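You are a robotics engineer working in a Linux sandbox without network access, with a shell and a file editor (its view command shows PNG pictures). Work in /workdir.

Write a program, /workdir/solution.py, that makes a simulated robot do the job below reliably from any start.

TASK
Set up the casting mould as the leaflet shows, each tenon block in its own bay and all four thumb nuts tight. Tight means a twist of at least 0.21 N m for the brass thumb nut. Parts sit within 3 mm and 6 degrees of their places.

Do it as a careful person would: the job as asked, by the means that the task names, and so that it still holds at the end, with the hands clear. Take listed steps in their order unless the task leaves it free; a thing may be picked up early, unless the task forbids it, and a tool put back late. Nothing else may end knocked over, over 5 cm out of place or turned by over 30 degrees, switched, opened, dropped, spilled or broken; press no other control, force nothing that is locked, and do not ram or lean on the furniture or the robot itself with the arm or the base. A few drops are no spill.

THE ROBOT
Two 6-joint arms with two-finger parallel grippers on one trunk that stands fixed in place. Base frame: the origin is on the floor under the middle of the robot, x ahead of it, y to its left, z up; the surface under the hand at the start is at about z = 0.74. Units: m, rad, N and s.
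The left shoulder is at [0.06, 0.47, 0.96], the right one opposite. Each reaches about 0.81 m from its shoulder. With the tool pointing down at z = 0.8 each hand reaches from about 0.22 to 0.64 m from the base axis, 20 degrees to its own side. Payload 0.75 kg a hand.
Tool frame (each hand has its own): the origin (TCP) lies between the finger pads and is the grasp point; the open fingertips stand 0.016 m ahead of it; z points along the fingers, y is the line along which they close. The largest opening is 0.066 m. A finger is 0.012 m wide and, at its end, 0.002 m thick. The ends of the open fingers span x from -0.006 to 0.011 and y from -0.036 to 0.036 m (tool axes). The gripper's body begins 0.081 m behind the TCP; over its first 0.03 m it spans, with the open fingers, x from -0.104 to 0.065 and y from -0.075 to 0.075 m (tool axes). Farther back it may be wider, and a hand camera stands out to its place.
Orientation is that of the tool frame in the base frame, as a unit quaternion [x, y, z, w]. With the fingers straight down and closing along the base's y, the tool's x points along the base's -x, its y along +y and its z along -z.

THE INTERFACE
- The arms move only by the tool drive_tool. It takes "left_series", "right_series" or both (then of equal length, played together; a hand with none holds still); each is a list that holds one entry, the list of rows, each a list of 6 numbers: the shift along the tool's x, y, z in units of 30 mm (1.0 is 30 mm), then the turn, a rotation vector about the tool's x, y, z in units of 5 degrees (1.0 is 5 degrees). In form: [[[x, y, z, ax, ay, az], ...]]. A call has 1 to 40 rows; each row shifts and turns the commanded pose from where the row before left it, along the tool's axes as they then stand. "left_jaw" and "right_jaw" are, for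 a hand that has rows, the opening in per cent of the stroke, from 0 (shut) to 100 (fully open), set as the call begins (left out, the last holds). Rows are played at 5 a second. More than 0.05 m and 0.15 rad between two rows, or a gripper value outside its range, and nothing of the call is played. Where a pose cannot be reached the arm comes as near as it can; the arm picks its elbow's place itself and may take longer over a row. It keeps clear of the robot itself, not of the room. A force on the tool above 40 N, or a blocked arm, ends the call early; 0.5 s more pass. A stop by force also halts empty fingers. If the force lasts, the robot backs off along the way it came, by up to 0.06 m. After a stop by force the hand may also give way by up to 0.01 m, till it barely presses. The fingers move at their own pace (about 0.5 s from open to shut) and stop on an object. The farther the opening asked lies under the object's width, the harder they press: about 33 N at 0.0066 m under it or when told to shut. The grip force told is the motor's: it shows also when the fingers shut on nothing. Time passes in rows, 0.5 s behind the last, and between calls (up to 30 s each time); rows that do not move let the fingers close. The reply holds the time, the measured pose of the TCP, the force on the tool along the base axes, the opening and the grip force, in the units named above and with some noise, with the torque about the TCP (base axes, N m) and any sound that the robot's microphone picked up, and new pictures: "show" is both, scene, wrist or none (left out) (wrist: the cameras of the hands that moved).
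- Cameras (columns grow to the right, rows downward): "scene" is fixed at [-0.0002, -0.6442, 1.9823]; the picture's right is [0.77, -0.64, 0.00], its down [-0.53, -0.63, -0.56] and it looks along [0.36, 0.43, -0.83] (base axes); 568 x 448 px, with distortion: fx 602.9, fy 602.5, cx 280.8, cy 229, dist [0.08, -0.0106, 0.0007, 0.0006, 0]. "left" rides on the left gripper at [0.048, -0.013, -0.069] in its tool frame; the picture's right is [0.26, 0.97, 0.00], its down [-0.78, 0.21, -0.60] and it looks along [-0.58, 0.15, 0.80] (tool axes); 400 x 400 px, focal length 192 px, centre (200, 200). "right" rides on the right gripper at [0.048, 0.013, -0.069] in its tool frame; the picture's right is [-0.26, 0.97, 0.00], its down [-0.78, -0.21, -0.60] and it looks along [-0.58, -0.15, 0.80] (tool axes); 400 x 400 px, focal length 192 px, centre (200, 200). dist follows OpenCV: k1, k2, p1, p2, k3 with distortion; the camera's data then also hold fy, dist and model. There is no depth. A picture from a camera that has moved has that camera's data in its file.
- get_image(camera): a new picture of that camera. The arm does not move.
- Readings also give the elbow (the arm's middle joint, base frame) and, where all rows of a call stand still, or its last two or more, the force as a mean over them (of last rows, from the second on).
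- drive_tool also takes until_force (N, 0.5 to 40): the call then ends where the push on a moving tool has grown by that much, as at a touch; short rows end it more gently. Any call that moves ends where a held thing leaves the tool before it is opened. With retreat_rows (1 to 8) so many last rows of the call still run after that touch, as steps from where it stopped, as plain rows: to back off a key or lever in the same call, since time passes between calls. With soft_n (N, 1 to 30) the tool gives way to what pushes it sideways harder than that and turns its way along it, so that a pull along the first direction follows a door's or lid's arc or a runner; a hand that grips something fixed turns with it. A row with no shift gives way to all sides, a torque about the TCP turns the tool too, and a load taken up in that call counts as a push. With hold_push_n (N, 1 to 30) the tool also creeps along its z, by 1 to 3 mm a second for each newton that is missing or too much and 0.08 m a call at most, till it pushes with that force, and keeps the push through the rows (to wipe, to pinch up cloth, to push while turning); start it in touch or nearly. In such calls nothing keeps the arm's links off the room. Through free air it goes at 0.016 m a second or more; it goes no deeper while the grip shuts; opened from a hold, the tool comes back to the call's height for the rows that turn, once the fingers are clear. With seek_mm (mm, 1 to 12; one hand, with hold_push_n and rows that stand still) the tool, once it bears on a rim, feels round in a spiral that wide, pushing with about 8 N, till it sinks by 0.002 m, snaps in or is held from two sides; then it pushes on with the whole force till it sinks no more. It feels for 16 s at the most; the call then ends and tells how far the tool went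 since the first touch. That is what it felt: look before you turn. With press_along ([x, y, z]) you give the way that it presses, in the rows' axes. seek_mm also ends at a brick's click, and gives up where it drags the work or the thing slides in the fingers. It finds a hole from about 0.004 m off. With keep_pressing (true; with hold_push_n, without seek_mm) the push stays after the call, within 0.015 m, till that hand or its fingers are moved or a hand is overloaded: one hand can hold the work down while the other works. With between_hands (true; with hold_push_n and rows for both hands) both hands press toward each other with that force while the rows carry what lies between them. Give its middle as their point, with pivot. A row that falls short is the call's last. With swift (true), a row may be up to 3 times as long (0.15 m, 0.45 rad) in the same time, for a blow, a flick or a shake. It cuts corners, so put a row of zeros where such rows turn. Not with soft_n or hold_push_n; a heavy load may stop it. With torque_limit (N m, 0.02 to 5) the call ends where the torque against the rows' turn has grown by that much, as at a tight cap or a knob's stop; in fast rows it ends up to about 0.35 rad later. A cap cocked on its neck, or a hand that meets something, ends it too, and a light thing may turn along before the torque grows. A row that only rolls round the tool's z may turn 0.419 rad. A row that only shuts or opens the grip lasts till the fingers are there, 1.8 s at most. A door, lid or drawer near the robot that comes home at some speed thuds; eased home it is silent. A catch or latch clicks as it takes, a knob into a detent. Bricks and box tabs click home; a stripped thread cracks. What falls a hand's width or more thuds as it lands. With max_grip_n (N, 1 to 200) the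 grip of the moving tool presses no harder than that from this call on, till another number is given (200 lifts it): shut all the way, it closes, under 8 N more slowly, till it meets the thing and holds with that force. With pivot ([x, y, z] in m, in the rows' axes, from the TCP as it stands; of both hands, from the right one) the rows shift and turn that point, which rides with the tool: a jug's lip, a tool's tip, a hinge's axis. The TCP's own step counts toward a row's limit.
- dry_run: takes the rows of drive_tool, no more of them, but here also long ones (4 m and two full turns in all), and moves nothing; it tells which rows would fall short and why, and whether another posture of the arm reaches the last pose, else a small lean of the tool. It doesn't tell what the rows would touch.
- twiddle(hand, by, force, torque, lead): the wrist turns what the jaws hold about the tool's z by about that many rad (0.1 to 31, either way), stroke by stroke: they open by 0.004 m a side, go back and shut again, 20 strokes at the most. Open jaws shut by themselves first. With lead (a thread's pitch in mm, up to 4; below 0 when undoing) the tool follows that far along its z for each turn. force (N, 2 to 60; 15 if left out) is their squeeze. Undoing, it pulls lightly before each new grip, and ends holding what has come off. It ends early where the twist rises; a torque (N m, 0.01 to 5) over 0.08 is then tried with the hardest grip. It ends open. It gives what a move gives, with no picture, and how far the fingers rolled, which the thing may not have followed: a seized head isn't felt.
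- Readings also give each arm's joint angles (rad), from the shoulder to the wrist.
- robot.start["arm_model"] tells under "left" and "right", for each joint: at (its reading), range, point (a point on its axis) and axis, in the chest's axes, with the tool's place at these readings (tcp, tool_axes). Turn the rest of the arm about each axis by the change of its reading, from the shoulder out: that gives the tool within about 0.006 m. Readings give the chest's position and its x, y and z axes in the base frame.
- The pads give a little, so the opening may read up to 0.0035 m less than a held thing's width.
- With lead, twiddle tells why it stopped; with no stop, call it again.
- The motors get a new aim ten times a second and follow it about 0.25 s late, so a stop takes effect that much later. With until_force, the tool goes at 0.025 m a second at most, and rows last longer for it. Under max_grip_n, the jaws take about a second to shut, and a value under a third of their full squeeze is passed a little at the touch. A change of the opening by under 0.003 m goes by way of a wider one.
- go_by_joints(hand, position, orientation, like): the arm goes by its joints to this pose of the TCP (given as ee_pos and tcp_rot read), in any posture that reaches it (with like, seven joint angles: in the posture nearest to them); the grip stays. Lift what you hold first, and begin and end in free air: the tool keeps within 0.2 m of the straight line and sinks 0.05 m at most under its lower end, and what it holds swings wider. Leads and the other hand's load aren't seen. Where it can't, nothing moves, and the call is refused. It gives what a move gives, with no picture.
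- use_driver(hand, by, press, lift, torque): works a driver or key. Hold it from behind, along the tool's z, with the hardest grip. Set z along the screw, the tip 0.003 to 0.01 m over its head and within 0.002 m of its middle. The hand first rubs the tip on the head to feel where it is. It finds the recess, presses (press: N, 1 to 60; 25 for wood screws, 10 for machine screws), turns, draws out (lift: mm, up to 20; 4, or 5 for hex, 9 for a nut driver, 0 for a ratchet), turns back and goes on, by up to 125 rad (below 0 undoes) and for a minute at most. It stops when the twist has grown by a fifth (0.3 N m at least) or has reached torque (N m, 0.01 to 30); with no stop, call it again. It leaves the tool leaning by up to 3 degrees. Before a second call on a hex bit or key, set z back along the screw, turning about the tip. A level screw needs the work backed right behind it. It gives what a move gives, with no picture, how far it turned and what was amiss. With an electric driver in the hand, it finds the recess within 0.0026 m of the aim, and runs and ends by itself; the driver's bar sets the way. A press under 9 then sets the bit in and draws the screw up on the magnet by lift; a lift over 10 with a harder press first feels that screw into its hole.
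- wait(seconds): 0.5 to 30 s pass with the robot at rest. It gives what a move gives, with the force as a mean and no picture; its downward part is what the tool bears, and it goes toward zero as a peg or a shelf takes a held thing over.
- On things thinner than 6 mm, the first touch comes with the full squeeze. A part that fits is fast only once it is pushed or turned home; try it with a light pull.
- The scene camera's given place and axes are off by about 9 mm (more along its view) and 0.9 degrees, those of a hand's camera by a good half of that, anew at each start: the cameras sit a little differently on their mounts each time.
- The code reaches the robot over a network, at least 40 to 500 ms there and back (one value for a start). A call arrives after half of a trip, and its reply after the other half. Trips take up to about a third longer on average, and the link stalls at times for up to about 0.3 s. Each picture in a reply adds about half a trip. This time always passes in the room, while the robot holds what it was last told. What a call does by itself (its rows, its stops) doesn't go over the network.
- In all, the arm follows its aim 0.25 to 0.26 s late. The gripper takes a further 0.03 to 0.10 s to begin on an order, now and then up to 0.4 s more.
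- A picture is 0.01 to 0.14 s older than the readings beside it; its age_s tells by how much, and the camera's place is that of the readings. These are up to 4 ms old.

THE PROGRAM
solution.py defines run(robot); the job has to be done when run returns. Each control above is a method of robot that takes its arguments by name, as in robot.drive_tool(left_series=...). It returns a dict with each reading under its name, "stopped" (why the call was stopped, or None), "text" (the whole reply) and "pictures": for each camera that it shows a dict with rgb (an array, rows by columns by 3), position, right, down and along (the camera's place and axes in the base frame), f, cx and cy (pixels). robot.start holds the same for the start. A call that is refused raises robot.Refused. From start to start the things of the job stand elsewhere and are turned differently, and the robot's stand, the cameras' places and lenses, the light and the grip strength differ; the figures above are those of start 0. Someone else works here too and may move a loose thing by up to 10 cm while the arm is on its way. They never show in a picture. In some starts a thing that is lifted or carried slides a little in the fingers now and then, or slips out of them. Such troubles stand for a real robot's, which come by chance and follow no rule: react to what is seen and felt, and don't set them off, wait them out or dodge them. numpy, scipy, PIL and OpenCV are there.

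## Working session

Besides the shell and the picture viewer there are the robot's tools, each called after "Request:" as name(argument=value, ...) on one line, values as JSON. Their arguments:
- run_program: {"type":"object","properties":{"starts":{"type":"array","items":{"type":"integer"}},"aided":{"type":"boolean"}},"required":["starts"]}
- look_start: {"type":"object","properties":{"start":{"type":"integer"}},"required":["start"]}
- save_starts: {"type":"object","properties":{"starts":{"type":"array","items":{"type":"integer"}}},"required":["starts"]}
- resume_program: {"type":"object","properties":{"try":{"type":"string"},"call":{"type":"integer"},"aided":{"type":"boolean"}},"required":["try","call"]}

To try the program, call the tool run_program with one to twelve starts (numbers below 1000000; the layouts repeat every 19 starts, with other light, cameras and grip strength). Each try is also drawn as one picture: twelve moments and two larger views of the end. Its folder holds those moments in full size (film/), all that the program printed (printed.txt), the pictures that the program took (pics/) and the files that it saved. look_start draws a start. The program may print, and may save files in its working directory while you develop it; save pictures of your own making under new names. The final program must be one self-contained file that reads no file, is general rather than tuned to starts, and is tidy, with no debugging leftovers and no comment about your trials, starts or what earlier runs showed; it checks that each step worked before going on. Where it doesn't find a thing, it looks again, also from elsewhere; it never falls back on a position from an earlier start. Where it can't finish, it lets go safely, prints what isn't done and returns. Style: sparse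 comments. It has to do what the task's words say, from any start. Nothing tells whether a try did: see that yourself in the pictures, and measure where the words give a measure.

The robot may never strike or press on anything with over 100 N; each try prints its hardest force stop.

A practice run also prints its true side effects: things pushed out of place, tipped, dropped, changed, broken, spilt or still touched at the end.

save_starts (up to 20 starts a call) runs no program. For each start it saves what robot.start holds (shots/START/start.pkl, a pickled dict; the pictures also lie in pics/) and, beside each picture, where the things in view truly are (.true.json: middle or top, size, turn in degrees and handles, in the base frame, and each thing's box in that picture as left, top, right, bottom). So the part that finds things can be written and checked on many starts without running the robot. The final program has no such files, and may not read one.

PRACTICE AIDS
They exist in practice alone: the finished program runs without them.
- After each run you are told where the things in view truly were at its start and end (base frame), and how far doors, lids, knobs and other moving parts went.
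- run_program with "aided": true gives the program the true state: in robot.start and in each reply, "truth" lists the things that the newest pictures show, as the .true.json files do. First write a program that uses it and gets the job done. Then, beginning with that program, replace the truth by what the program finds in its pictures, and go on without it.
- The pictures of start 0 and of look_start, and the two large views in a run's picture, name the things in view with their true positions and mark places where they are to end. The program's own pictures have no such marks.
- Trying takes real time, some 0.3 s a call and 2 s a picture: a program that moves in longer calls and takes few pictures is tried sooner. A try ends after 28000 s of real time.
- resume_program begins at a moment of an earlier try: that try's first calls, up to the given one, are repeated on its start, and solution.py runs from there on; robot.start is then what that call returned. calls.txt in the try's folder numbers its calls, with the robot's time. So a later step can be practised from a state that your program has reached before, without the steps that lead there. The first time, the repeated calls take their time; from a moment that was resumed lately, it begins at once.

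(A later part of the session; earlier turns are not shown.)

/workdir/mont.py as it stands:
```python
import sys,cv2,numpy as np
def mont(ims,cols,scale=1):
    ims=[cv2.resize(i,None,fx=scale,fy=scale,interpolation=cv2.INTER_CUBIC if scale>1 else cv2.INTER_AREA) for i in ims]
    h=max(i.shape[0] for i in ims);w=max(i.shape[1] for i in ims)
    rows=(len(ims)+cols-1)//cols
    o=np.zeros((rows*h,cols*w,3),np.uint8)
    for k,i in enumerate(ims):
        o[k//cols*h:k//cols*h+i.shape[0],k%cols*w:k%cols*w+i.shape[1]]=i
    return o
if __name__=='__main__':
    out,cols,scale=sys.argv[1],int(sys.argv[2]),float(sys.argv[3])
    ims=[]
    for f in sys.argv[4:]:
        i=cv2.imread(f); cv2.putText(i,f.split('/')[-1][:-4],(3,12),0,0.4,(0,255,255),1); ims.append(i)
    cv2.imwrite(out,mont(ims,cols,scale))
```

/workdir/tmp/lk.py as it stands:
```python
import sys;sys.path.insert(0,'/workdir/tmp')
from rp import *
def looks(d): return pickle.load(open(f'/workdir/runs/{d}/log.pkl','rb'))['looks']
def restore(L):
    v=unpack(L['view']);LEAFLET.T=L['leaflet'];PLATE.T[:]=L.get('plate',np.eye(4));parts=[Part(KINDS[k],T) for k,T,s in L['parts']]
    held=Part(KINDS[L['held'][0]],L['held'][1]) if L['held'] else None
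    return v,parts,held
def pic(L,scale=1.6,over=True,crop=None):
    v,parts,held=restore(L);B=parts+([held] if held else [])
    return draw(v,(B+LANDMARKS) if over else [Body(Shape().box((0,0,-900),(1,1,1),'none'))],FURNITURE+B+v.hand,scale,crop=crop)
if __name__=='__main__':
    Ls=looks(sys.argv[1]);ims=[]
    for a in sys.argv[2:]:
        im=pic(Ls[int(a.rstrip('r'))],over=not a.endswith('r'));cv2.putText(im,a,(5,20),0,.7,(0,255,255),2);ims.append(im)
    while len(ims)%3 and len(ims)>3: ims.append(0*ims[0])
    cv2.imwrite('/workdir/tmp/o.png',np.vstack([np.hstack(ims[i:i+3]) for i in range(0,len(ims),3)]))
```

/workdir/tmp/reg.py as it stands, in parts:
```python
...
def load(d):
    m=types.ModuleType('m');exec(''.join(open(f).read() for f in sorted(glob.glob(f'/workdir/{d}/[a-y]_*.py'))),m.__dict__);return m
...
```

```bash
cd /workdir; python3 - <<'E'
import json,glob,numpy as np
fs=sorted(glob.glob('runs/039_start83/pics/*.json'),key=lambda f:int(f.split('/')[-1].split('_')[0]))
out=[]
for f in fs[150:330]:
    d=json.load(open(f)); out.append('%s%s:%d,%d,%d'%(f.split('/')[-1][:3],f.split('_')[-1][0],*(np.array(d['position'])*1000)))
print(' '.join(out))
E
```

```text
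541r:444,-36,981 546l:607,86,934 547r:443,-36,980 549l:610,90,949 550r:443,-36,980 554l:607,86,935 555r:444,-36,980 557l:609,87,950 558r:444,-36,980 561l:607,88,931 562r:444,-36,980 564l:607,90,943 565r:444,-36,980 568l:609,97,987 573l:364,196,883 580l:478,147,970 583r:482,-125,938 585l:503,365,911 592l:498,364,908 597l:613,108,950 598r:444,-37,984 601l:617,110,920 602r:444,-36,983 604l:617,111,934 605r:444,-36,983 610l:612,103,925 611r:444,-36,982 613l:612,104,938 614r:444,-36,982 617l:608,97,926 618r:444,-36,981 620l:610,99,940 621r:444,-36,981 626l:610,92,928 627r:444,-36,981 629l:610,92,947 630r:444,-36,981 633l:605,79,935 634r:444,-36,980 637l:605,79,944 638r:444,-36,980 643l:609,86,930 644r:444,-35,980 646l:611,88,950 647r:444,-35,980 650l:612,93,996 654l:339,253,883 662l:478,147,968 665r:483,-127,940 668l:547,366,911 675l:543,365,908 679l:612,109,948 680r:444,-36,984 684l:617,111,922 685r:444,-36,983 687l:618,112,938 688r:444,-36,983 693l:613,105,924 694r:444,-36,982 696l:614,106,941 697r:444,-36,982 700l:610,100,926 701r:444,-36,981 703l:611,102,941 704r:444,-36,981 707l:610,96,927 708r:444,-36,981 711l:611,98,942 712r:444,-36,981 715l:609,92,929 716r:444,-36,980 718l:610,94,943 719r:444,-36,980 722l:610,88,929 723r:444,-36,980 725l:611,91,941 726r:444,-35,980 729l:613,96,981 733l:326,-110,874 741l:478,148,970 744r:481,-127,938 747l:590,365,911 753l:588,363,907 756l:611,108,947 757r:445,-36,983 762l:614,110,923 763r:444,-36,981 765l:615,112,942 766r:444,-36,981 769l:612,105,924 770r:444,-36,981 772l:612,108,936 773r:444,-36,980 777l:612,103,927 778r:444,-36,980 780l:612,105,939 781r:444,-36,980 784l:609,101,927 785r:444,-36,980 787l:609,104,940 788r:444,-36,980 794l:609,97,928 795r:444,-36,979 797l:610,102,940 798r:444,-36,979 802l:609,94,928 803r:444,-35,979 805l:610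,97,941 806r:444,-35,979 809l:609,93,928 810r:444,-35,979 812l:610,97,938 813r:444,-35,979 816l:608,90,929 817r:444,-35,979 819l:608,94,936 820r:444,-35,979 823l:609,88,929 824r:444,-35,979 826l:609,92,941 827r:444,-35,979 830l:610,98,984 834l:369,44,880 842l:479,148,970 845r:484,-127,939 847l:375,210,905 854l:370,212,903 860l:613,110,955 861r:441,-34,983 864l:617,109,926 865r:442,-34,983 867l:618,110,940 868r:442,-34,983 873l:613,100,932 874r:443,-33,982 876l:613,101,946 877r:443,-33,982 880l:609,95,933 881r:443,-33,982 884l:609,96,948 885r:443,-33,982 890l:609,90,937 891r:443,-33,981 893l:611,92,951 894r:443,-33,981 897l:608,85,938 898r:443,-33,980 900l:610,88,955 901r:443,-33,980 905l:606,84,943 906r:443,-33,980 908l:606,85,950 909r:443,-33,980 913l:607,85,942 914r:443,-33,980 916l:609,89,955 917r:443,-33,980 920l:609,87,939 921r:443,-33,980 923l:611,90,955 924r:443,-33,979 927l:613,96,1006 931l:363,194,889 939l:477,146,970 942r:483,-127,938 944l:373,209,905 951l:371,211,903 957l:478,146,970 960r:484,-126,938 962l:382,187,941 964l:438,216,943 967l:423,97,941 969l:258,238,941 972r:325,50,938 977l:293,197,940 979r:423,-34,961 981r:485,-132,910 984r:347,19,890 987l:444,245,942 989l:492,282,942
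```

```bash
cd /workdir; P=runs/039_start83/pics; python3 mont.py tmp/o.png 4 1 $P/679_left.png $P/684_left.png $P/700_left.png $P/722_left.png $P/680_right.png $P/685_right.png $P/701_right.png $P/723_right.png $P/687_left.png $P/688_right.png $P/725_left.png $P/726_right.png
```

```text
(no output)
```

View /workdir/tmp/o.png

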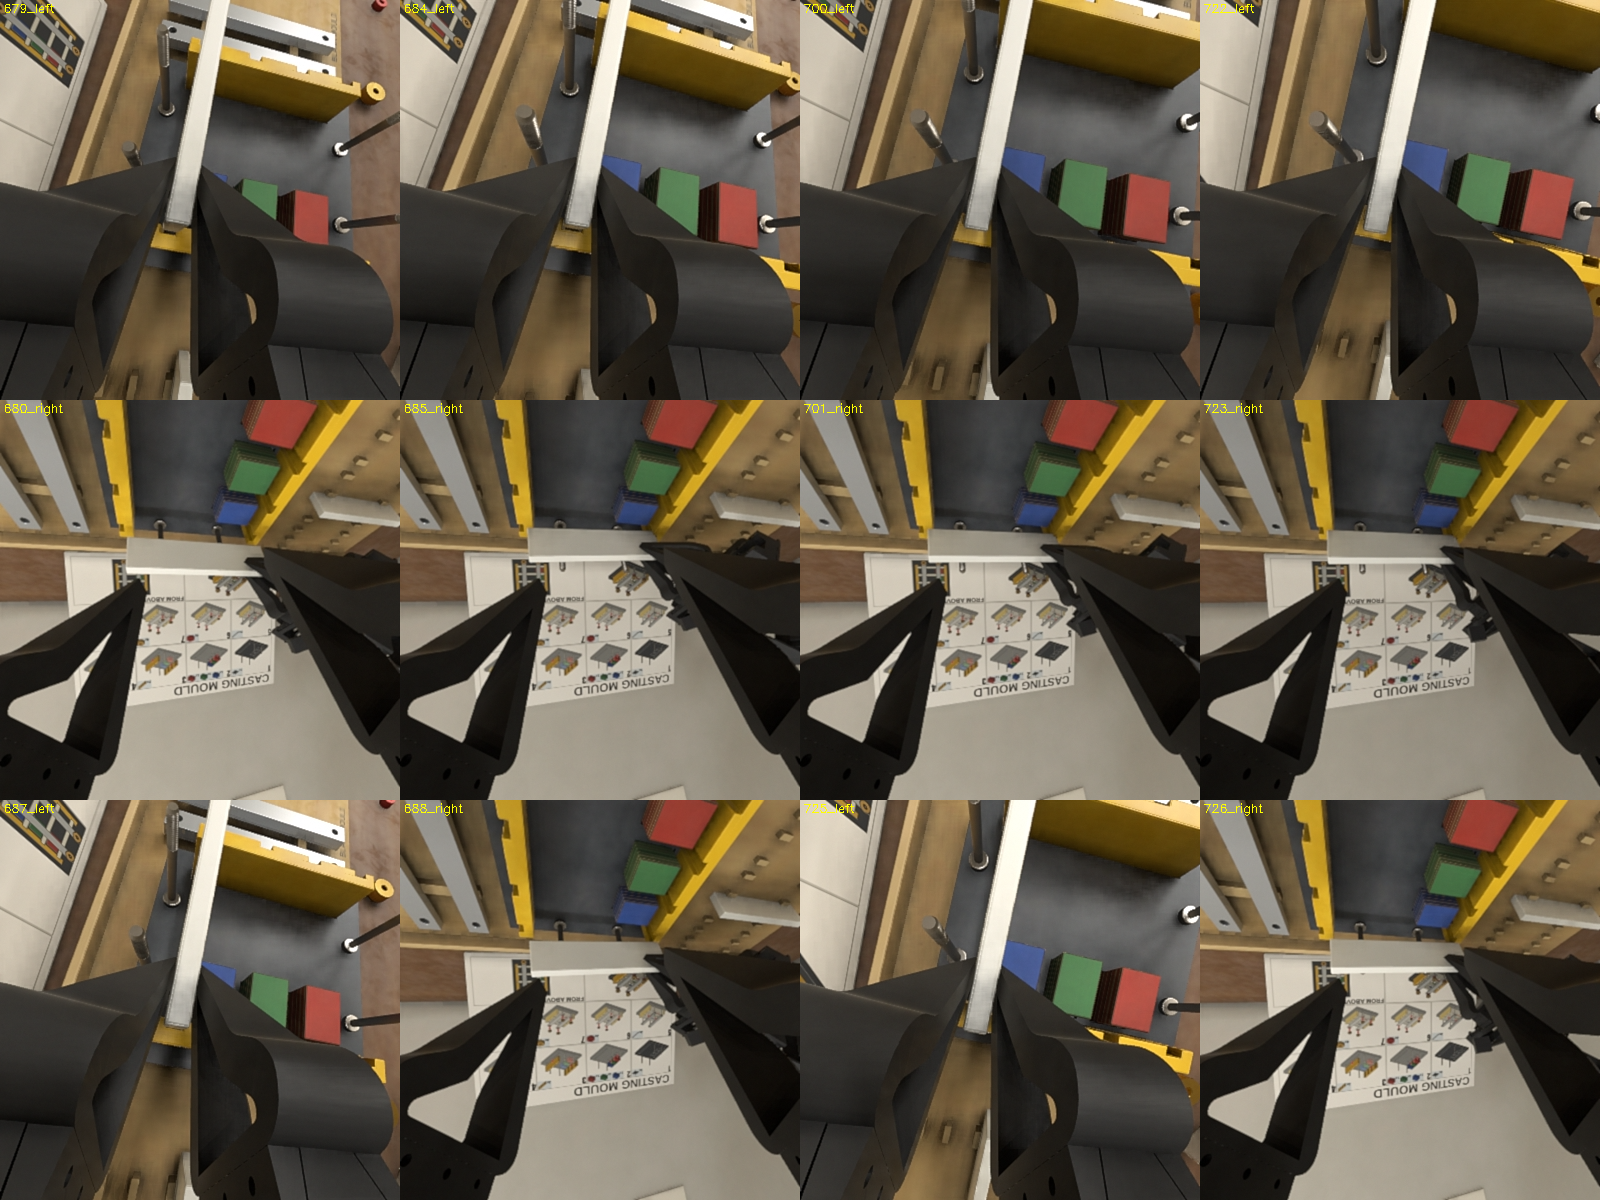

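```bash
cd /workdir; cat src/c_vision.py | sed -n 30,271p
```

```text
            scale = 1 + r * (k1 + r * (k2 + r * k3))
            xy = np.stack([x * scale + 2 * p1 * x * y + p2 * (r + 2 * x * x),
                           y * scale + p1 * (r + 2 * y * y) + 2 * p2 * x * y], -1)
        return xy * self.focus + self.centre

    def rays(self, pixels):
        xy = (np.reshape(pixels, (-1, 2)) - self.centre) / self.focus
        if self.dist.any():
            xy = cv2.undistortPoints(xy[:, None], np.eye(3), self.dist)[:, 0]
        return np.column_stack([xy, np.ones(len(xy))]) @ self.T[:3, :3].T

    def on_level(self, pixels, z):
        rays = self.rays(pixels)
        return self.T[:3, 3] + rays * (z - self.T[2, 3]) / rays[:, 2:]

    def inside(self, pixels, border=3):
        return ((pixels > border) & (pixels < self.size - 1 - border)).all(-1)

    def colours(self, pixels, grain=1):
        """Colours at some pixels, with stripes narrower than `grain` pixels wiped out."""
        if grain not in self.filtered:
            kernel = cv2.getStructuringElement(cv2.MORPH_ELLIPSE, (grain, grain))
            opened = cv2.morphologyEx(self.smooth, cv2.MORPH_OPEN, kernel)
            self.filtered[grain] = cv2.morphologyEx(opened, cv2.MORPH_CLOSE, kernel)
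        flat = pixels.reshape(len(pixels), -1, 2).astype(np.float32)
        found = cv2.remap(self.filtered[grain], flat[..., 0], flat[..., 1], cv2.INTER_LINEAR,
                          borderMode=cv2.BORDER_REPLICATE)
        return found.reshape(*pixels.shape[:-1], 3)


def outline(body, view, pitch):
    """Points on a body's lines, about `pitch` pixels apart: rows of point, tangent, weight, is-a-recess."""
    shape = body.shape
    eye = apply(inv(body.T), view.T[:3, 3])
    lines, rows = list(shape.lines), [np.zeros((0, 8))]
    for centre, radius, half, _, weight in shape.cylinders:
        to_eye = (eye - centre)[:2]
        if weight and norm(to_eye) > radius:
            for side in (-1, 1):
                a = np.arctan2(to_eye[1], to_eye[0]) + side * np.arccos(radius / norm(to_eye))
                point = centre + radius * np.array([np.cos(a), np.sin(a), 0])
                lines.append((point - half * UP, point + half * UP, weight, 0))
    if lines:
        a, b, weight, dark = (np.array(column) for column in zip(*lines))
        way = unit(b - a)
        first, last = ((a - eye) * way).sum(1), ((b - eye) * way).sum(1)
        foot = a - first[:, None] * way
        distance = np.maximum(norm(foot - eye, axis=1), 1e-6)
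        first = np.arctan2(first, distance) + 1.5 / view.focus[0]
        last = np.arctan2(last, distance) - 1.5 / view.focus[0]
        count = np.ceil((last - first) * view.focus[0] / pitch - 0.3).clip(0).astype(int)
        k = np.repeat(np.arange(len(a)), count)
        share = (np.arange(len(k)) - (np.cumsum(count) - count)[k] + 0.5) / count[k]
        points = foot[k] + way[k] * (distance[k] * np.tan(first[k] + share * (last - first)[k]))[:, None]
        rows.append(np.column_stack([points, way[k], weight[k], dark[k]]))
    for centre, radius, weight, dark in shape.rings:
        count = int(np.clip(2 * np.pi * radius * view.focus[0] / norm(centre - eye) / pitch * 1.3, 8, 80))
        a = np.arange(count) * 2 * np.pi / count
        c, s, one = np.cos(a), np.sin(a), np.ones(count)
        rows.append(np.column_stack([centre + radius * np.column_stack([c, s, 0 * c]), -s, c, 0 * c,
                                     weight * one, dark * one]))
    rows = np.vstack(rows)
    rows[:, :3], rows[:, 3:6] = apply(body.T, rows[:, :3]), rows[:, 3:6] @ body.T[:3, :3].T
    return rows


def contrast_space(log_step):
    """A step of log colour with hue weighted above brightness."""
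    mean = log_step.mean(-1, keepdims=True)
    return 0.6 * mean + 2.0 * (log_step - mean)


class Edges:
    """Visible model edge points of some bodies, and the picture's edges found across each of them."""

    def __init__(self, view, bodies, scene, pitch=5.0):
        parts = [outline(body, view, pitch) for body in bodies]
        rows = np.vstack(parts)
        index = np.repeat(np.arange(len(parts)), [len(p) for p in parts])
        eye = view.T[:3, 3]
        pixel = view.project(rows[:, :3])
        along = view.project(rows[:, :3] + 1e-4 * rows[:, 3:6]) - pixel
        depth = (rows[:, :3] - eye) @ view.T[:3, 2]
        seen = view.inside(pixel) & (depth > 0.015) & (norm(along, axis=1) > 1.5e-5 * view.focus[0] / np.abs(depth))
        rows, index, pixel, along, depth = rows[seen], index[seen], pixel[seen], unit(along[seen]), depth[seen]
        across = along @ [[0, 1], [-1, 0]]
        count = len(rows)
        offsets = np.array([-0.05, 0.05, -1.7, 1.7])[:, None, None]
        probes = view.rays(pixel + offsets * across) if count else np.zeros((0, 3))
        hit, stuff, normal, _ = cast(scene, eye, probes)
        hit, stuff, normal = hit.reshape(4, count), stuff.reshape(4, count), normal.reshape(4, count, 3)
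        with np.errstate(invalid='ignore'):
            step = np.abs(hit[0] - hit[1]) > 2 * MM
        real = (stuff[0] != stuff[1]) | ((normal[0] * normal[1]).sum(1) < 0.8) | step | (rows[:, 7] > 0)
        seen = real & (hit[:2].min(0) > depth * 0.992 - 0.3 * MM)
        black = MATERIAL['black']
        own = (stuff[:2] == black).any(0) & (np.abs(hit[:2].min(0) - depth) < 2 * MM)
        seen &= own | ~(stuff[2:] == black).any(0)
        shade = LOG_COLOUR[stuff[2:]] + np.log(0.62 + 0.38 * normal[2:, :, 2:].clip(-0.5, 1))
        expect = contrast_space(shade[1] - shade[0])
        recess = rows[:, 7] > 0
        inward = view.project(rows[:, :3] + 1e-4 * np.cross(UP, rows[:, 3:6])) - pixel
        expect[recess] = -0.12 * np.sign((inward * across).sum(1))[recess, None]
        expect[(stuff[2:] == 0).any(0)] = 0
        folded = ((normal[:2] * normal[2:]).sum(2) < 0.5).any(0) & (stuff[:2] > 0).all(0)
        crowded = (stuff[:2] != stuff[2:]).any(0) | folded
        scale = view.focus[0] / depth[seen]
        self.view, self.grain = view, 1 + 2 * int(0.5 * bodies[0].shape.grain * scale.max(initial=0) + 0.25)
        self.slack = np.maximum(SLACK * scale, 1)[:, None]
        self.point, self.index, self.pixel = rows[seen, :3], index[seen], pixel[seen]
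        self.along, self.across, self.expect = along[seen], across[seen], expect[seen]
        self.weight = (rows[:, 6] * np.where(crowded, 0.35, 1.0))[seen]
        steps = np.eye(3)[:, None] * 1e-5
        self.slope = ((view.project(self.point + steps) - self.pixel) * self.across).sum(2).T / 1e-5

    def jacobian(self, centre):
        """Pixels that each point moves across its edge for a nudge about `centre`."""
        return np.hstack([self.slope, np.cross(self.point - centre, self.slope)])

    def search(self, reach, keep=6):
        s = np.arange(-reach - 2.5, reach + 2.6, 0.5)
        if not len(self.pixel):
            self.offset = self.score = np.zeros((0, keep))
            return self
        line = self.pixel[:, None] + s[:, None] * self.across[:, None]
        profile = sum(self.view.colours(line + t * self.along[:, None], self.grain) for t in (-1.2, 0, 1.2)) / 3
        change = norm(profile[:, 2:] - profile[:, :-2], axis=2)
        before, here, after = change[:, 2:-4], change[:, 3:-3], change[:, 4:-2]
        step = contrast_space(np.log(profile[:, 8:] + 12) - np.log(profile[:, :-8] + 12))
        size, wanted = norm(step, axis=2), norm(self.expect, axis=1)[:, None]
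        cosine = (unit(step) * unit(self.expect)[:, None]).sum(2)
        trust = (wanted / 0.35).clip(0, 1)
        match = trust * ((cosine + 0.3) / 1.3).clip(0, 1) ** 2 + (1 - trust) * (0.5 + 0.4 * cosine * (wanted > 0.05))
        strong = size ** 2 / (size ** 2 + (0.06 + 0.3 * wanted) ** 2)
        peak = (here >= before) & (here > after) & (here > 2.0) & self.view.inside(line[:, 4:-4], 1)
        score = peak * match * strong
        offset = s[4:-4] + 0.25 * (before - after) / np.minimum(before - 2 * here + after, -1e-6)
        best = np.argsort(-score, axis=1)[:, :keep]
        self.score = np.take_along_axis(score, best, 1)
        self.offset = np.where(self.score > 0, np.take_along_axis(offset, best, 1), 0)
        return self


def solve_edges(J, offset, score, weight, mean, cov, widely, starts=3):
    """The step that lays the model's edges on the picture's: step, information, mean support."""
    root = np.linalg.cholesky(cov)
    K = J @ root
    centre = np.linalg.solve(root, mean)
    size = np.sqrt(np.average((K ** 2).sum(1), weights=weight))

    def support(x, sigma):
        return score * np.exp(-0.5 * ((offset - (K @ x)[:, None]) / sigma) ** 2)

    guesses, blur = [np.zeros(len(mean))], min(size, 1.6)
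    if size > 2.0 and widely:
        blur = max(1.5, size / 7)
        cells = np.arange(-48, 48.1, 0.75)
        table = (score[..., None] * np.exp(-0.5 * ((offset[..., None] - cells) / blur) ** 2)).max(1) * weight[:, None]
        some = np.arange(len(K))[::max(1, len(K) // 400)]
        swarm = centre + 1.2 * RANDOM.standard_normal((2500, len(mean)))
        for jitter in (0.35, 0.15, 0):
            cell = ((swarm @ K[some].T + 48) / 0.75 + 0.5).astype(int).clip(0, len(cells) - 1)
            merit = table[some, cell].sum(1) / weight[some].sum() - 0.003 * ((swarm - centre) ** 2).sum(1)
            best = swarm[np.argsort(-merit)[:40]]
            swarm = np.vstack([best, np.repeat(best, 25, 0) + jitter * RANDOM.standard_normal((1000, len(mean)))])
        for x in best:
            if len(guesses) <= starts and all(np.std(K @ (x - g)) > 1.5 for g in guesses):
                guesses.append(x)
    results = []
    for x in guesses:
        for sigma in np.r_[np.geomspace(max(blur, 0.7), 0.55, 7), 0.55, 0.55]:
            share = support(x, sigma)
            share /= share.sum(1, keepdims=True) + 0.12
            w = weight * EDGE_WORTH / sigma ** 2
            info = (K.T * (w * share.sum(1))) @ K
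            x = np.linalg.solve(info + np.eye(len(x)), K.T @ (w * (share * offset).sum(1)) + centre)
        fit = support(x, 0.8).max(1)
        results.append((np.average(fit, weights=weight) - 0.003 * ((x - centre) ** 2).sum(), x, info, fit))
    _, x, info, fit = max(results, key=lambda r: r[0])
    back = np.linalg.inv(root)
    return root @ x, back.T @ info @ back, fit


def search_reach(J, cov):
    return float(np.clip(np.ceil(2.5 * np.sqrt(np.percentile(((J @ cov) * J).sum(1), 80))), 3, 45))


def locate_camera(view, scene, cov, play=1e-3, fitted=()):
    """Refine view.T against the tray and the plate, which may have slid by `play` mm with the parts fitted to it.

    Gives information and support."""
    start, plate, level = view.T.copy(), PLATE.T.copy(), np.eye(6)[[0, 1, 5]]
    held = [inv(start) @ body.T for body in view.hand]
    now = cov = block_diag(cov, level @ spread(play, 0.4 * play) @ level.T)
    for attempt in range(5):
        for part in fitted:
            part.T = part.seat.T
        edges = Edges(view, [*LANDMARKS, *fitted], scene + view.hand)
        if len(edges.point) < 25:
            PLATE.T[:] = plate
            return np.zeros((6, 6)), 0.0
        on_plate = edges.index > 0
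        edges.weight[edges.index >= len(LANDMARKS)] *= 0.25
        J = np.hstack([-edges.jacobian(view.T[:3, 3]), edges.jacobian(PLATE.T[:3, 3]) @ level.T * on_plate[:, None]])
        edges.search(search_reach(J, now))
        back = np.r_[gap(view.T, start), level @ gap(PLATE.T, plate)]
        step, info, fit = solve_edges(J, edges.offset, edges.score, edges.weight, back, cov, attempt == 0)
        view.T, PLATE.T[:] = nudged(view.T, step[:6]), nudged(PLATE.T, step[6:] @ level)
        for body, grip in zip(view.hand, held):
            body.T = view.T @ grip
        moved = np.std(J @ step)
        now = cov * min(1.0, (1.2 + 0.2 * moved) ** 2 / np.mean(((J @ cov) * J).sum(1)))
        if moved < 0.35:
            break
    if fit @ on_plate < 25:
        PLATE.T[:] = plate
    unsure = np.linalg.inv(info[6:, 6:] + np.linalg.inv(cov[6:, 6:]))
    return info[:6, :6] - info[:6, 6:] @ unsure @ info[6:, :6], float(np.average(fit, weights=edges.weight))


def locate_body(body, views, scene, cov):
    """Refine body.T against its edges in the views. Gives its covariance and the support."""
    start, now = body.T.copy(), cov
    for attempt in range(5):
        found = [Edges(view, [body], scene + view.hand, 3.0) for view in views]
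        J = np.vstack([edges.jacobian(body.T[:3, 3]) for edges in found])
        if len(J) < 8:
            body.T = start
            return cov, 0.0
        reach = min(search_reach(J, now), 24)
        found = [edges.search(reach) for edges in found]
        offset, score, weight, slack = (np.concatenate([getattr(edges, name) for edges in found])
                                        for name in ('offset', 'score', 'weight', 'slack'))
        step, info, fit = solve_edges(J / slack, offset / slack, score, weight, gap(body.T, start), cov, attempt == 0)
        body.T = nudged(body.T, step)
        moved = np.std(J @ step)
        now = cov * min(1.0, (1.2 + 0.2 * moved) ** 2 / np.mean(((J @ cov) * J).sum(1)))
        if moved < 0.3:
            break
    return np.linalg.inv(np.linalg.inv(cov) + info), float(np.average(fit, weights=weight))
```

```bash
cd /workdir; python3 - <<'E'
import json,glob,numpy as np
for r,a,b in(('83',62,135),('78',30,90)):
    fs=sorted(glob.glob('runs/039_start%s/pics/*.json'%r),key=lambda f:int(f.split('/')[-1].split('_')[0]))
    out=[]
    for f in fs[a:b]:
        d=json.load(open(f)); out.append('%s%s:%d,%d,%d'%(f.split('/')[-1][:3],f.split('_')[-1][0],*(np.array(d['position'])*1000)))
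    print(r,' '.join(out))
E
cat tmp/rp.py; cat tmp/lk3.py
```

```text
83 204l:323,284,891 212l:318,286,891 214l:499,59,836 219l:498,59,806 223l:495,61,851 225r:650,-293,840 235r:648,-294,837 240r:299,53,812 249l:312,152,890 256l:312,153,891 260l:554,81,900 264l:554,79,875 268l:554,81,922 270l:338,36,865 279l:340,37,863 281l:494,151,875 285l:488,151,849 290l:487,152,896 293l:640,286,921 303l:641,286,919 305l:330,145,884 314r:269,78,860 321r:271,76,856 325l:477,143,968 331r:486,-131,939 333l:259,126,954 335l:309,188,942 337l:659,400,880 346l:658,393,879 350l:477,145,968 353r:483,-126,940 356l:534,325,937 359l:594,344,920 361l:542,275,961 363l:333,396,937 366l:296,128,868 375l:297,128,865 379l:275,67,896 380r:283,-113,963 387r:287,-65,921 388l:294,112,946 392r:520,-71,923 393l:542,142,918 398r:521,-74,899 399l:543,141,919 403r:519,-72,949 405l:543,141,918 408l:647,350,870 419l:640,343,879 424l:257,68,892 425r:310,-120,958 431r:303,-68,918 432l:261,119,941 437r:309,-134,886 445r:334,-147,900 451r:336,-148,899 454r:308,-126,883 463l:307,-26,879 472l:310,-24,876 476l:474,99,885 477r:497,-118,940 483l:473,96,865 484r:498,-118,940 488l:472,97,915 489r:498,-118,939 491l:455,367,911 498l:452,367,908 502l:613,112,947 503r:444,-37,984 506l:617,114,920 507r:444,-37,984 509l:617,114,938 510r:444,-36,983
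78 136l:492,272,825 140l:489,269,873 144r:399,-238,894 152r:398,-239,896 154r:279,-29,860 165l:266,15,890 173l:267,15,889 175l:406,162,895 181l:405,160,871 185l:404,160,919 187l:400,159,917 189l:405,159,924 197l:404,160,936 200l:406,161,902 205l:405,160,877 207l:405,160,891 210l:404,160,877 212l:402,162,887 215l:409,160,881 217l:411,161,891 221l:408,160,878 225l:409,162,926 227l:592,309,890 239l:440,205,984 243r:423,-23,946 245l:567,453,889 252l:566,458,887 258l:425,33,889 259r:509,-150,927 264l:422,35,864 265r:509,-150,928 268l:424,36,878 269r:509,-149,928 273l:425,37,864 274r:509,-149,927 276l:427,37,877 277r:509,-149,927 280l:420,36,862 281r:509,-149,927 286l:419,36,913 287r:509,-149,926 290l:612,441,905 292l:613,467,910 294l:613,516,909 301l:612,512,909 305l:454,195,921 306r:315,79,962 310l:454,197,895 311r:315,80,962 315l:453,198,946 316r:315,80,962 318l:374,381,910 327l:374,381,909 331l:581,138,968 332r:390,18,954 338l:585,139,944 339r:390,18,954 341l:584,141,961 342r:390,18,954 346l:584,132,947
import sys;sys.path.insert(0,'/workdir/tmp')
from c4 import *
def load(d):
    D=pickle.load(open(f'/workdir/runs/{d}/log.pkl','rb'))
    for e in D['log']:
        for p in e[2].get('pictures',{}).values():
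            if 'png' in p: p['rgb']=cv2.imdecode(p.pop('png'),1)
    return D
class Replay:
    class Refused(Exception): pass
    def __init__(s,D): s.log=D['log'];s.start=D['start'];s.i=0
    def __getattr__(s,n):
        def f(**k):
            e=s.log[s.i];s.i+=1
            assert e[0]==n,(s.i,e[0],n)
            return e[2]
        return f
def unpack(d):
    v=Sight(dict(rgb=cv2.imdecode(d['png'],1),f=d['focus'][0],fy=d['focus'][1],cx=d['centre'][0]+.5,cy=d['centre'][1]+.5,dist=d['dist'],right=[1,0,0],down=[0,1,0],along=[0,0,1],position=[0,0,0]))
    v.T=d['T'];v.q=d['q'];v.opening=d['opening'];v.hand=[Body(fingers(d['opening']),d['hand'][0])] if d['hand'] else []
    if d.get('other') is not None:
        h=fingers(d['other'])
        for *sp,_ in HAND_BOXES: h.span(*(np.array(sp)+[-6,6]),'black',0)
        v.hand+=[Body(h,d['hand'][1]),Body(LINK,d['hand'][2]),Body(LINK,d['hand'][3])]
    return v
from lk import *
ims=[]
for a in sys.argv[1:]:
    run,n=a.split(':');im=pic(looks(run)[int(n.rstrip('r'))],1.3,over=not n.endswith('r'));cv2.putText(im,a[-9:],(5,20),0,.7,(0,255,255),2);ims.append(im)
while len(ims)%3 and len(ims)>3: ims.append(0*ims[0])
cv2.imwrite('/workdir/tmp/o.png',np.vstack([np.hstack(ims[i:i+3]) for i in range(0,len(ims),3)]))
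```

```bash
cd /workdir; P=runs/039_start83/pics; Q=runs/039_start78/pics; python3 mont.py tmp/o.png 4 1 $P/408_left.png $P/419_left.png $P/424_left.png $P/425_right.png $P/431_right.png $P/432_left.png $P/445_right.png $P/451_right.png $P/463_left.png $P/472_left.png $P/476_left.png $P/477_right.png $Q/227_left.png $Q/245_left.png $Q/252_left.png $Q/258_left.png
```

```text
(no output)
```

View /workdir/tmp/o.png

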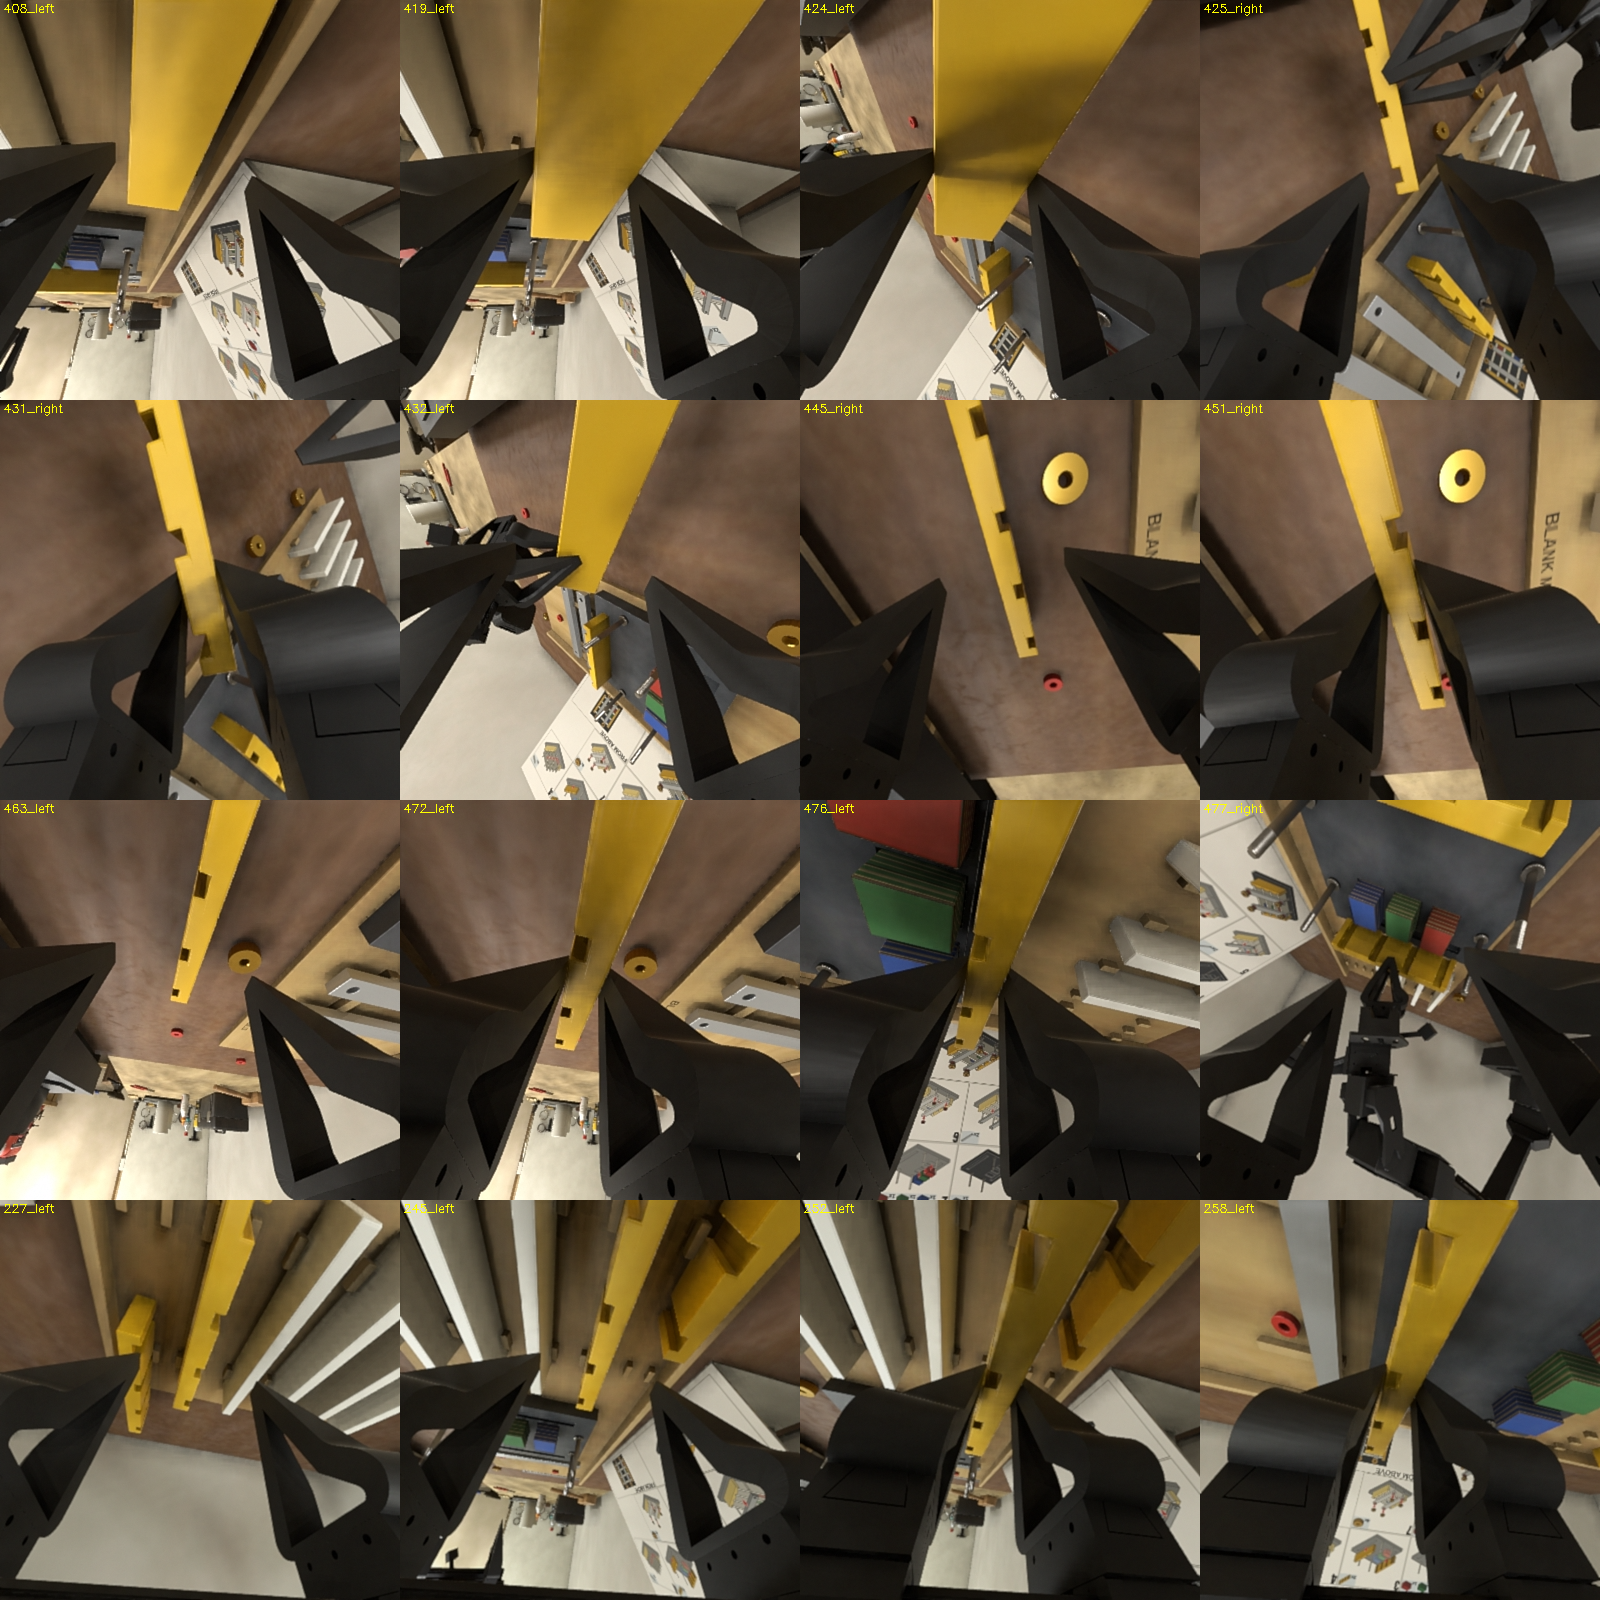

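```bash
cd /workdir; cat tmp/lk.py; cat tmp/c4.py | head -20; cat dev.py; sed -n 1,58p src/d_parts.py; grep -n "def spread" -A6 src/a_base.py
```

```text
import sys;sys.path.insert(0,'/workdir/tmp')
from rp import *
def looks(d): return pickle.load(open(f'/workdir/runs/{d}/log.pkl','rb'))['looks']
def restore(L):
    v=unpack(L['view']);LEAFLET.T=L['leaflet'];PLATE.T[:]=L.get('plate',np.eye(4));parts=[Part(KINDS[k],T) for k,T,s in L['parts']]
    held=Part(KINDS[L['held'][0]],L['held'][1]) if L['held'] else None
    return v,parts,held
def pic(L,scale=1.6,over=True,crop=None):
    v,parts,held=restore(L);B=parts+([held] if held else [])
    return draw(v,(B+LANDMARKS) if over else [Body(Shape().box((0,0,-900),(1,1,1),'none'))],FURNITURE+B+v.hand,scale,crop=crop)
if __name__=='__main__':
    Ls=looks(sys.argv[1]);ims=[]
    for a in sys.argv[2:]:
        im=pic(Ls[int(a.rstrip('r'))],over=not a.endswith('r'));cv2.putText(im,a,(5,20),0,.7,(0,255,255),2);ims.append(im)
    while len(ims)%3 and len(ims)>3: ims.append(0*ims[0])
    cv2.imwrite('/workdir/tmp/o.png',np.vstack([np.hstack(ims[i:i+3]) for i in range(0,len(ims),3)]))
import sys;sys.path.insert(0,'/workdir/tmp')
from c1 import *
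COUNT=dict(zip(KINDS,(1,1,1,2,4,2,4,4)))
def report(W,k):
    T=truth(k);out=[];used=[]
    for t in T:
        c=[p for p in W.parts if p.kind is t.kind and p not in used]
        p=min(c,key=lambda p:norm(p.T[:3,3]-t.T[:3,3]),default=None);nm=t.kind.name[:5]
        if p is None or norm(p.T[:3,3]-t.T[:3,3])>.03: out.append('MISS '+nm+str((t.T[:2,3]*1e3).round()));continue
        used.append(p);e=norm(p.T[:3,3]-t.T[:3,3])*1e3;ti=tilt_of(p.T)/DEG;ya=0 if t.kind.is_round else wrap(yaw_of(p.T)-yaw_of(t.T),np.pi*(1+(t.kind is END_WALL)))/DEG
        if e>3 or abs(ti-t.tilt)>5 or abs(ya)>4: out.append('%s e%.0f t%.0f/%d y%.0f'%(nm,e,ti,t.tilt,ya))
    out+=['nut t%.0f'%(tilt_of(p.T)/DEG) for p in W.loose(NUT) if p not in used and tilt_of(p.T)>.1]
    for kind in KINDS:
        n=len(W.loose(kind))
        if n!=COUNT[kind]: out.append('#%s=%d'%(kind.name[:5],n)+(str([(p.T[:2,3]*1e3).round() for p in W.loose(kind) if p not in used]) if n>COUNT[kind] else ''))
    return out
if __name__=='__main__':
  ims=[]
  for k in map(int,sys.argv[1:]):
    V=startviews([k]);t=time.time();W=World();W.find_leaflet(V);W.check_racks(V);n=len(W.parts);t1=time.time()
import glob,pickle,json,time,sys
for _f in sorted(glob.glob('/workdir/src/[a-z]_*.py')): exec(compile(open(_f).read(),_f,'exec'))
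from mont import mont
np.set_printoptions(suppress=True,linewidth=200,precision=3)
def draw(view,bodies,scene,scale=2,gamma=.75,crop=None):
    im=(255*(view.rgb[:,:,::-1]/255)**gamma).astype(np.uint8)
    im=cv2.resize(im,None,fx=scale,fy=scale,interpolation=cv2.INTER_CUBIC)
    e=Edges(view,bodies,scene,4).search(3)
    fit=(e.score*np.exp(-.5*(e.offset/.8)**2)).max(1) if len(e.pixel) else []
    for p,f in zip(e.pixel,fit):
        cv2.circle(im,tuple(np.round(((p+.5)*scale-.5)*8).astype(int)),8,(0,255,0) if f>.25 else (255,0,255),-1,cv2.LINE_AA,3)
    if crop is not None: x,y,w,h=crop;im=im[int(y*scale):int((y+h)*scale),int(x*scale):int((x+w)*scale)]
    return im
# ---------------------------------------------------------------- the mould and its parts
# The working frame has its origin on the tray under the middle of the base plate as it first lies, with its axes.

TABLE_Z, TRAY_HEIGHT = -12 * MM, 0.752
PLATE_TOP, RECESS_FLOOR, WALL_TOP, STUD_TOP = 22, 17, 64, 100
# Heights of a nut's middle where it rests on the start of the thread, and where it bears on its washer.
NUT_START, NUT_DOWN = 100.3, 92.6
STUDS = [(x, y) for x in (96, -96) for y in (42, -42)]
SLOTS = (69, 23, -23, -69)
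RACK_Y, BAY_RACK, END_RACK, BAR_RACK = 255, (-98, -53, -8, 37), (86, 133), (-149, -205)
LEAFLET_LEAN = rot_y(30 * DEG)


def furniture():
    plate = Shape().span((-112, 112), (-108, 108), (0, PLATE_TOP), 'plate')
    for y in (-83, 83):
        plate.recess((0, y), PLATE_TOP, (167.2, 17.2))
    for x in (-46, 0, 46):
        plate.recess((x, 47), PLATE_TOP, (34, 47))
    studs = [Shape().cylinder(xy, (PLATE_TOP, PLATE_TOP + 4), 15.5, 'steel', 0.4)
             .cylinder(xy, (PLATE_TOP, 76), 7.4, 'shank', 1, (0, 1))
             .cylinder(xy, (76, STUD_TOP - 0.5), 7.4, 'steel', 1, (0, 1)) for xy in STUDS]
    tray = Shape().span((-125, 165.3), (-380, 380), (-12, 0), 'tray')
    tray.span((156.7, 165.3), (-380, 380), (0, 20.2), 'tray')
    clips, rails = Shape(), Shape()
    for x, thickness in [(x, 10) for x in BAY_RACK] + [(x, 16) for x in END_RACK]:
        for side, along in itertools.product((-1, 1), (-55, 55)):
            clips.box((x + side * (thickness / 2 + 3.5), RACK_Y + along, 5), (5, 16, 10), 'tray', 0)
    for x in (-45, 75):
        rails.span((x - 6, x + 6), (-222, -132), (0, 10), 'tray', 0)
    leaflet = Shape().box(LEAFLET_LEAN @ [1, 0, 149], (2, 421, 298), 'paper', 1, LEAFLET_LEAN)
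    leaflet.box(LEAFLET_LEAN @ [22, 0, 160], (40, 410, 240), 'paper', 0, LEAFLET_LEAN)
    leaflet.span((5, 190), (-210, 210), (-5, -1), 'paper', 0)
    table = Shape().span((-420, 400), (-740, 600), (-60, -12), 'table', 0)
    shared_pose = np.eye(4)
    return ([Body(shape) for shape in (table, tray, leaflet, clips, rails)]
            + [Body(shape, shared_pose) for shape in [plate] + studs])


FURNITURE = furniture()
TABLE, TRAY, LEAFLET, CLIPS, _, PLATE, *STUD_BODIES = FURNITURE
LEAFLET.T = pose((0.2, 0, -7 * MM))
LANDMARKS = [TRAY, PLATE] + STUD_BODIES


class Kind:
    """A sort of part. Its x is the long side and its z points up in the mould; sizes are in mm.

    `turns` leave it looking the same, `rests` are the other ways in which it can lie, and a round part has a
    `profile` of radius and height, from the top down."""

    def __init__(self, name, count, hue, size, shape, turns, rests, profile=None):
        self.name, self.count, self.hue, self.shape, self.is_round = name, count, hue, shape, profile is not None
        self.half = np.array(size) * MM / 2
        self.quarter = np.sort(self.half)[1:].prod()
        self.turns, self.rests = [pose(R=R) for R in turns], [np.eye(3)] + rests
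        if self.is_round:
            profile = np.array(profile) * MM
85:def spread(shift, turn):
86-    """Covariance of a nudge from its standard deviations in mm and degrees."""
87-    return np.diag(np.r_[np.broadcast_to(shift, 3) * MM, np.broadcast_to(turn, 3) * DEG] ** 2)
88-
```

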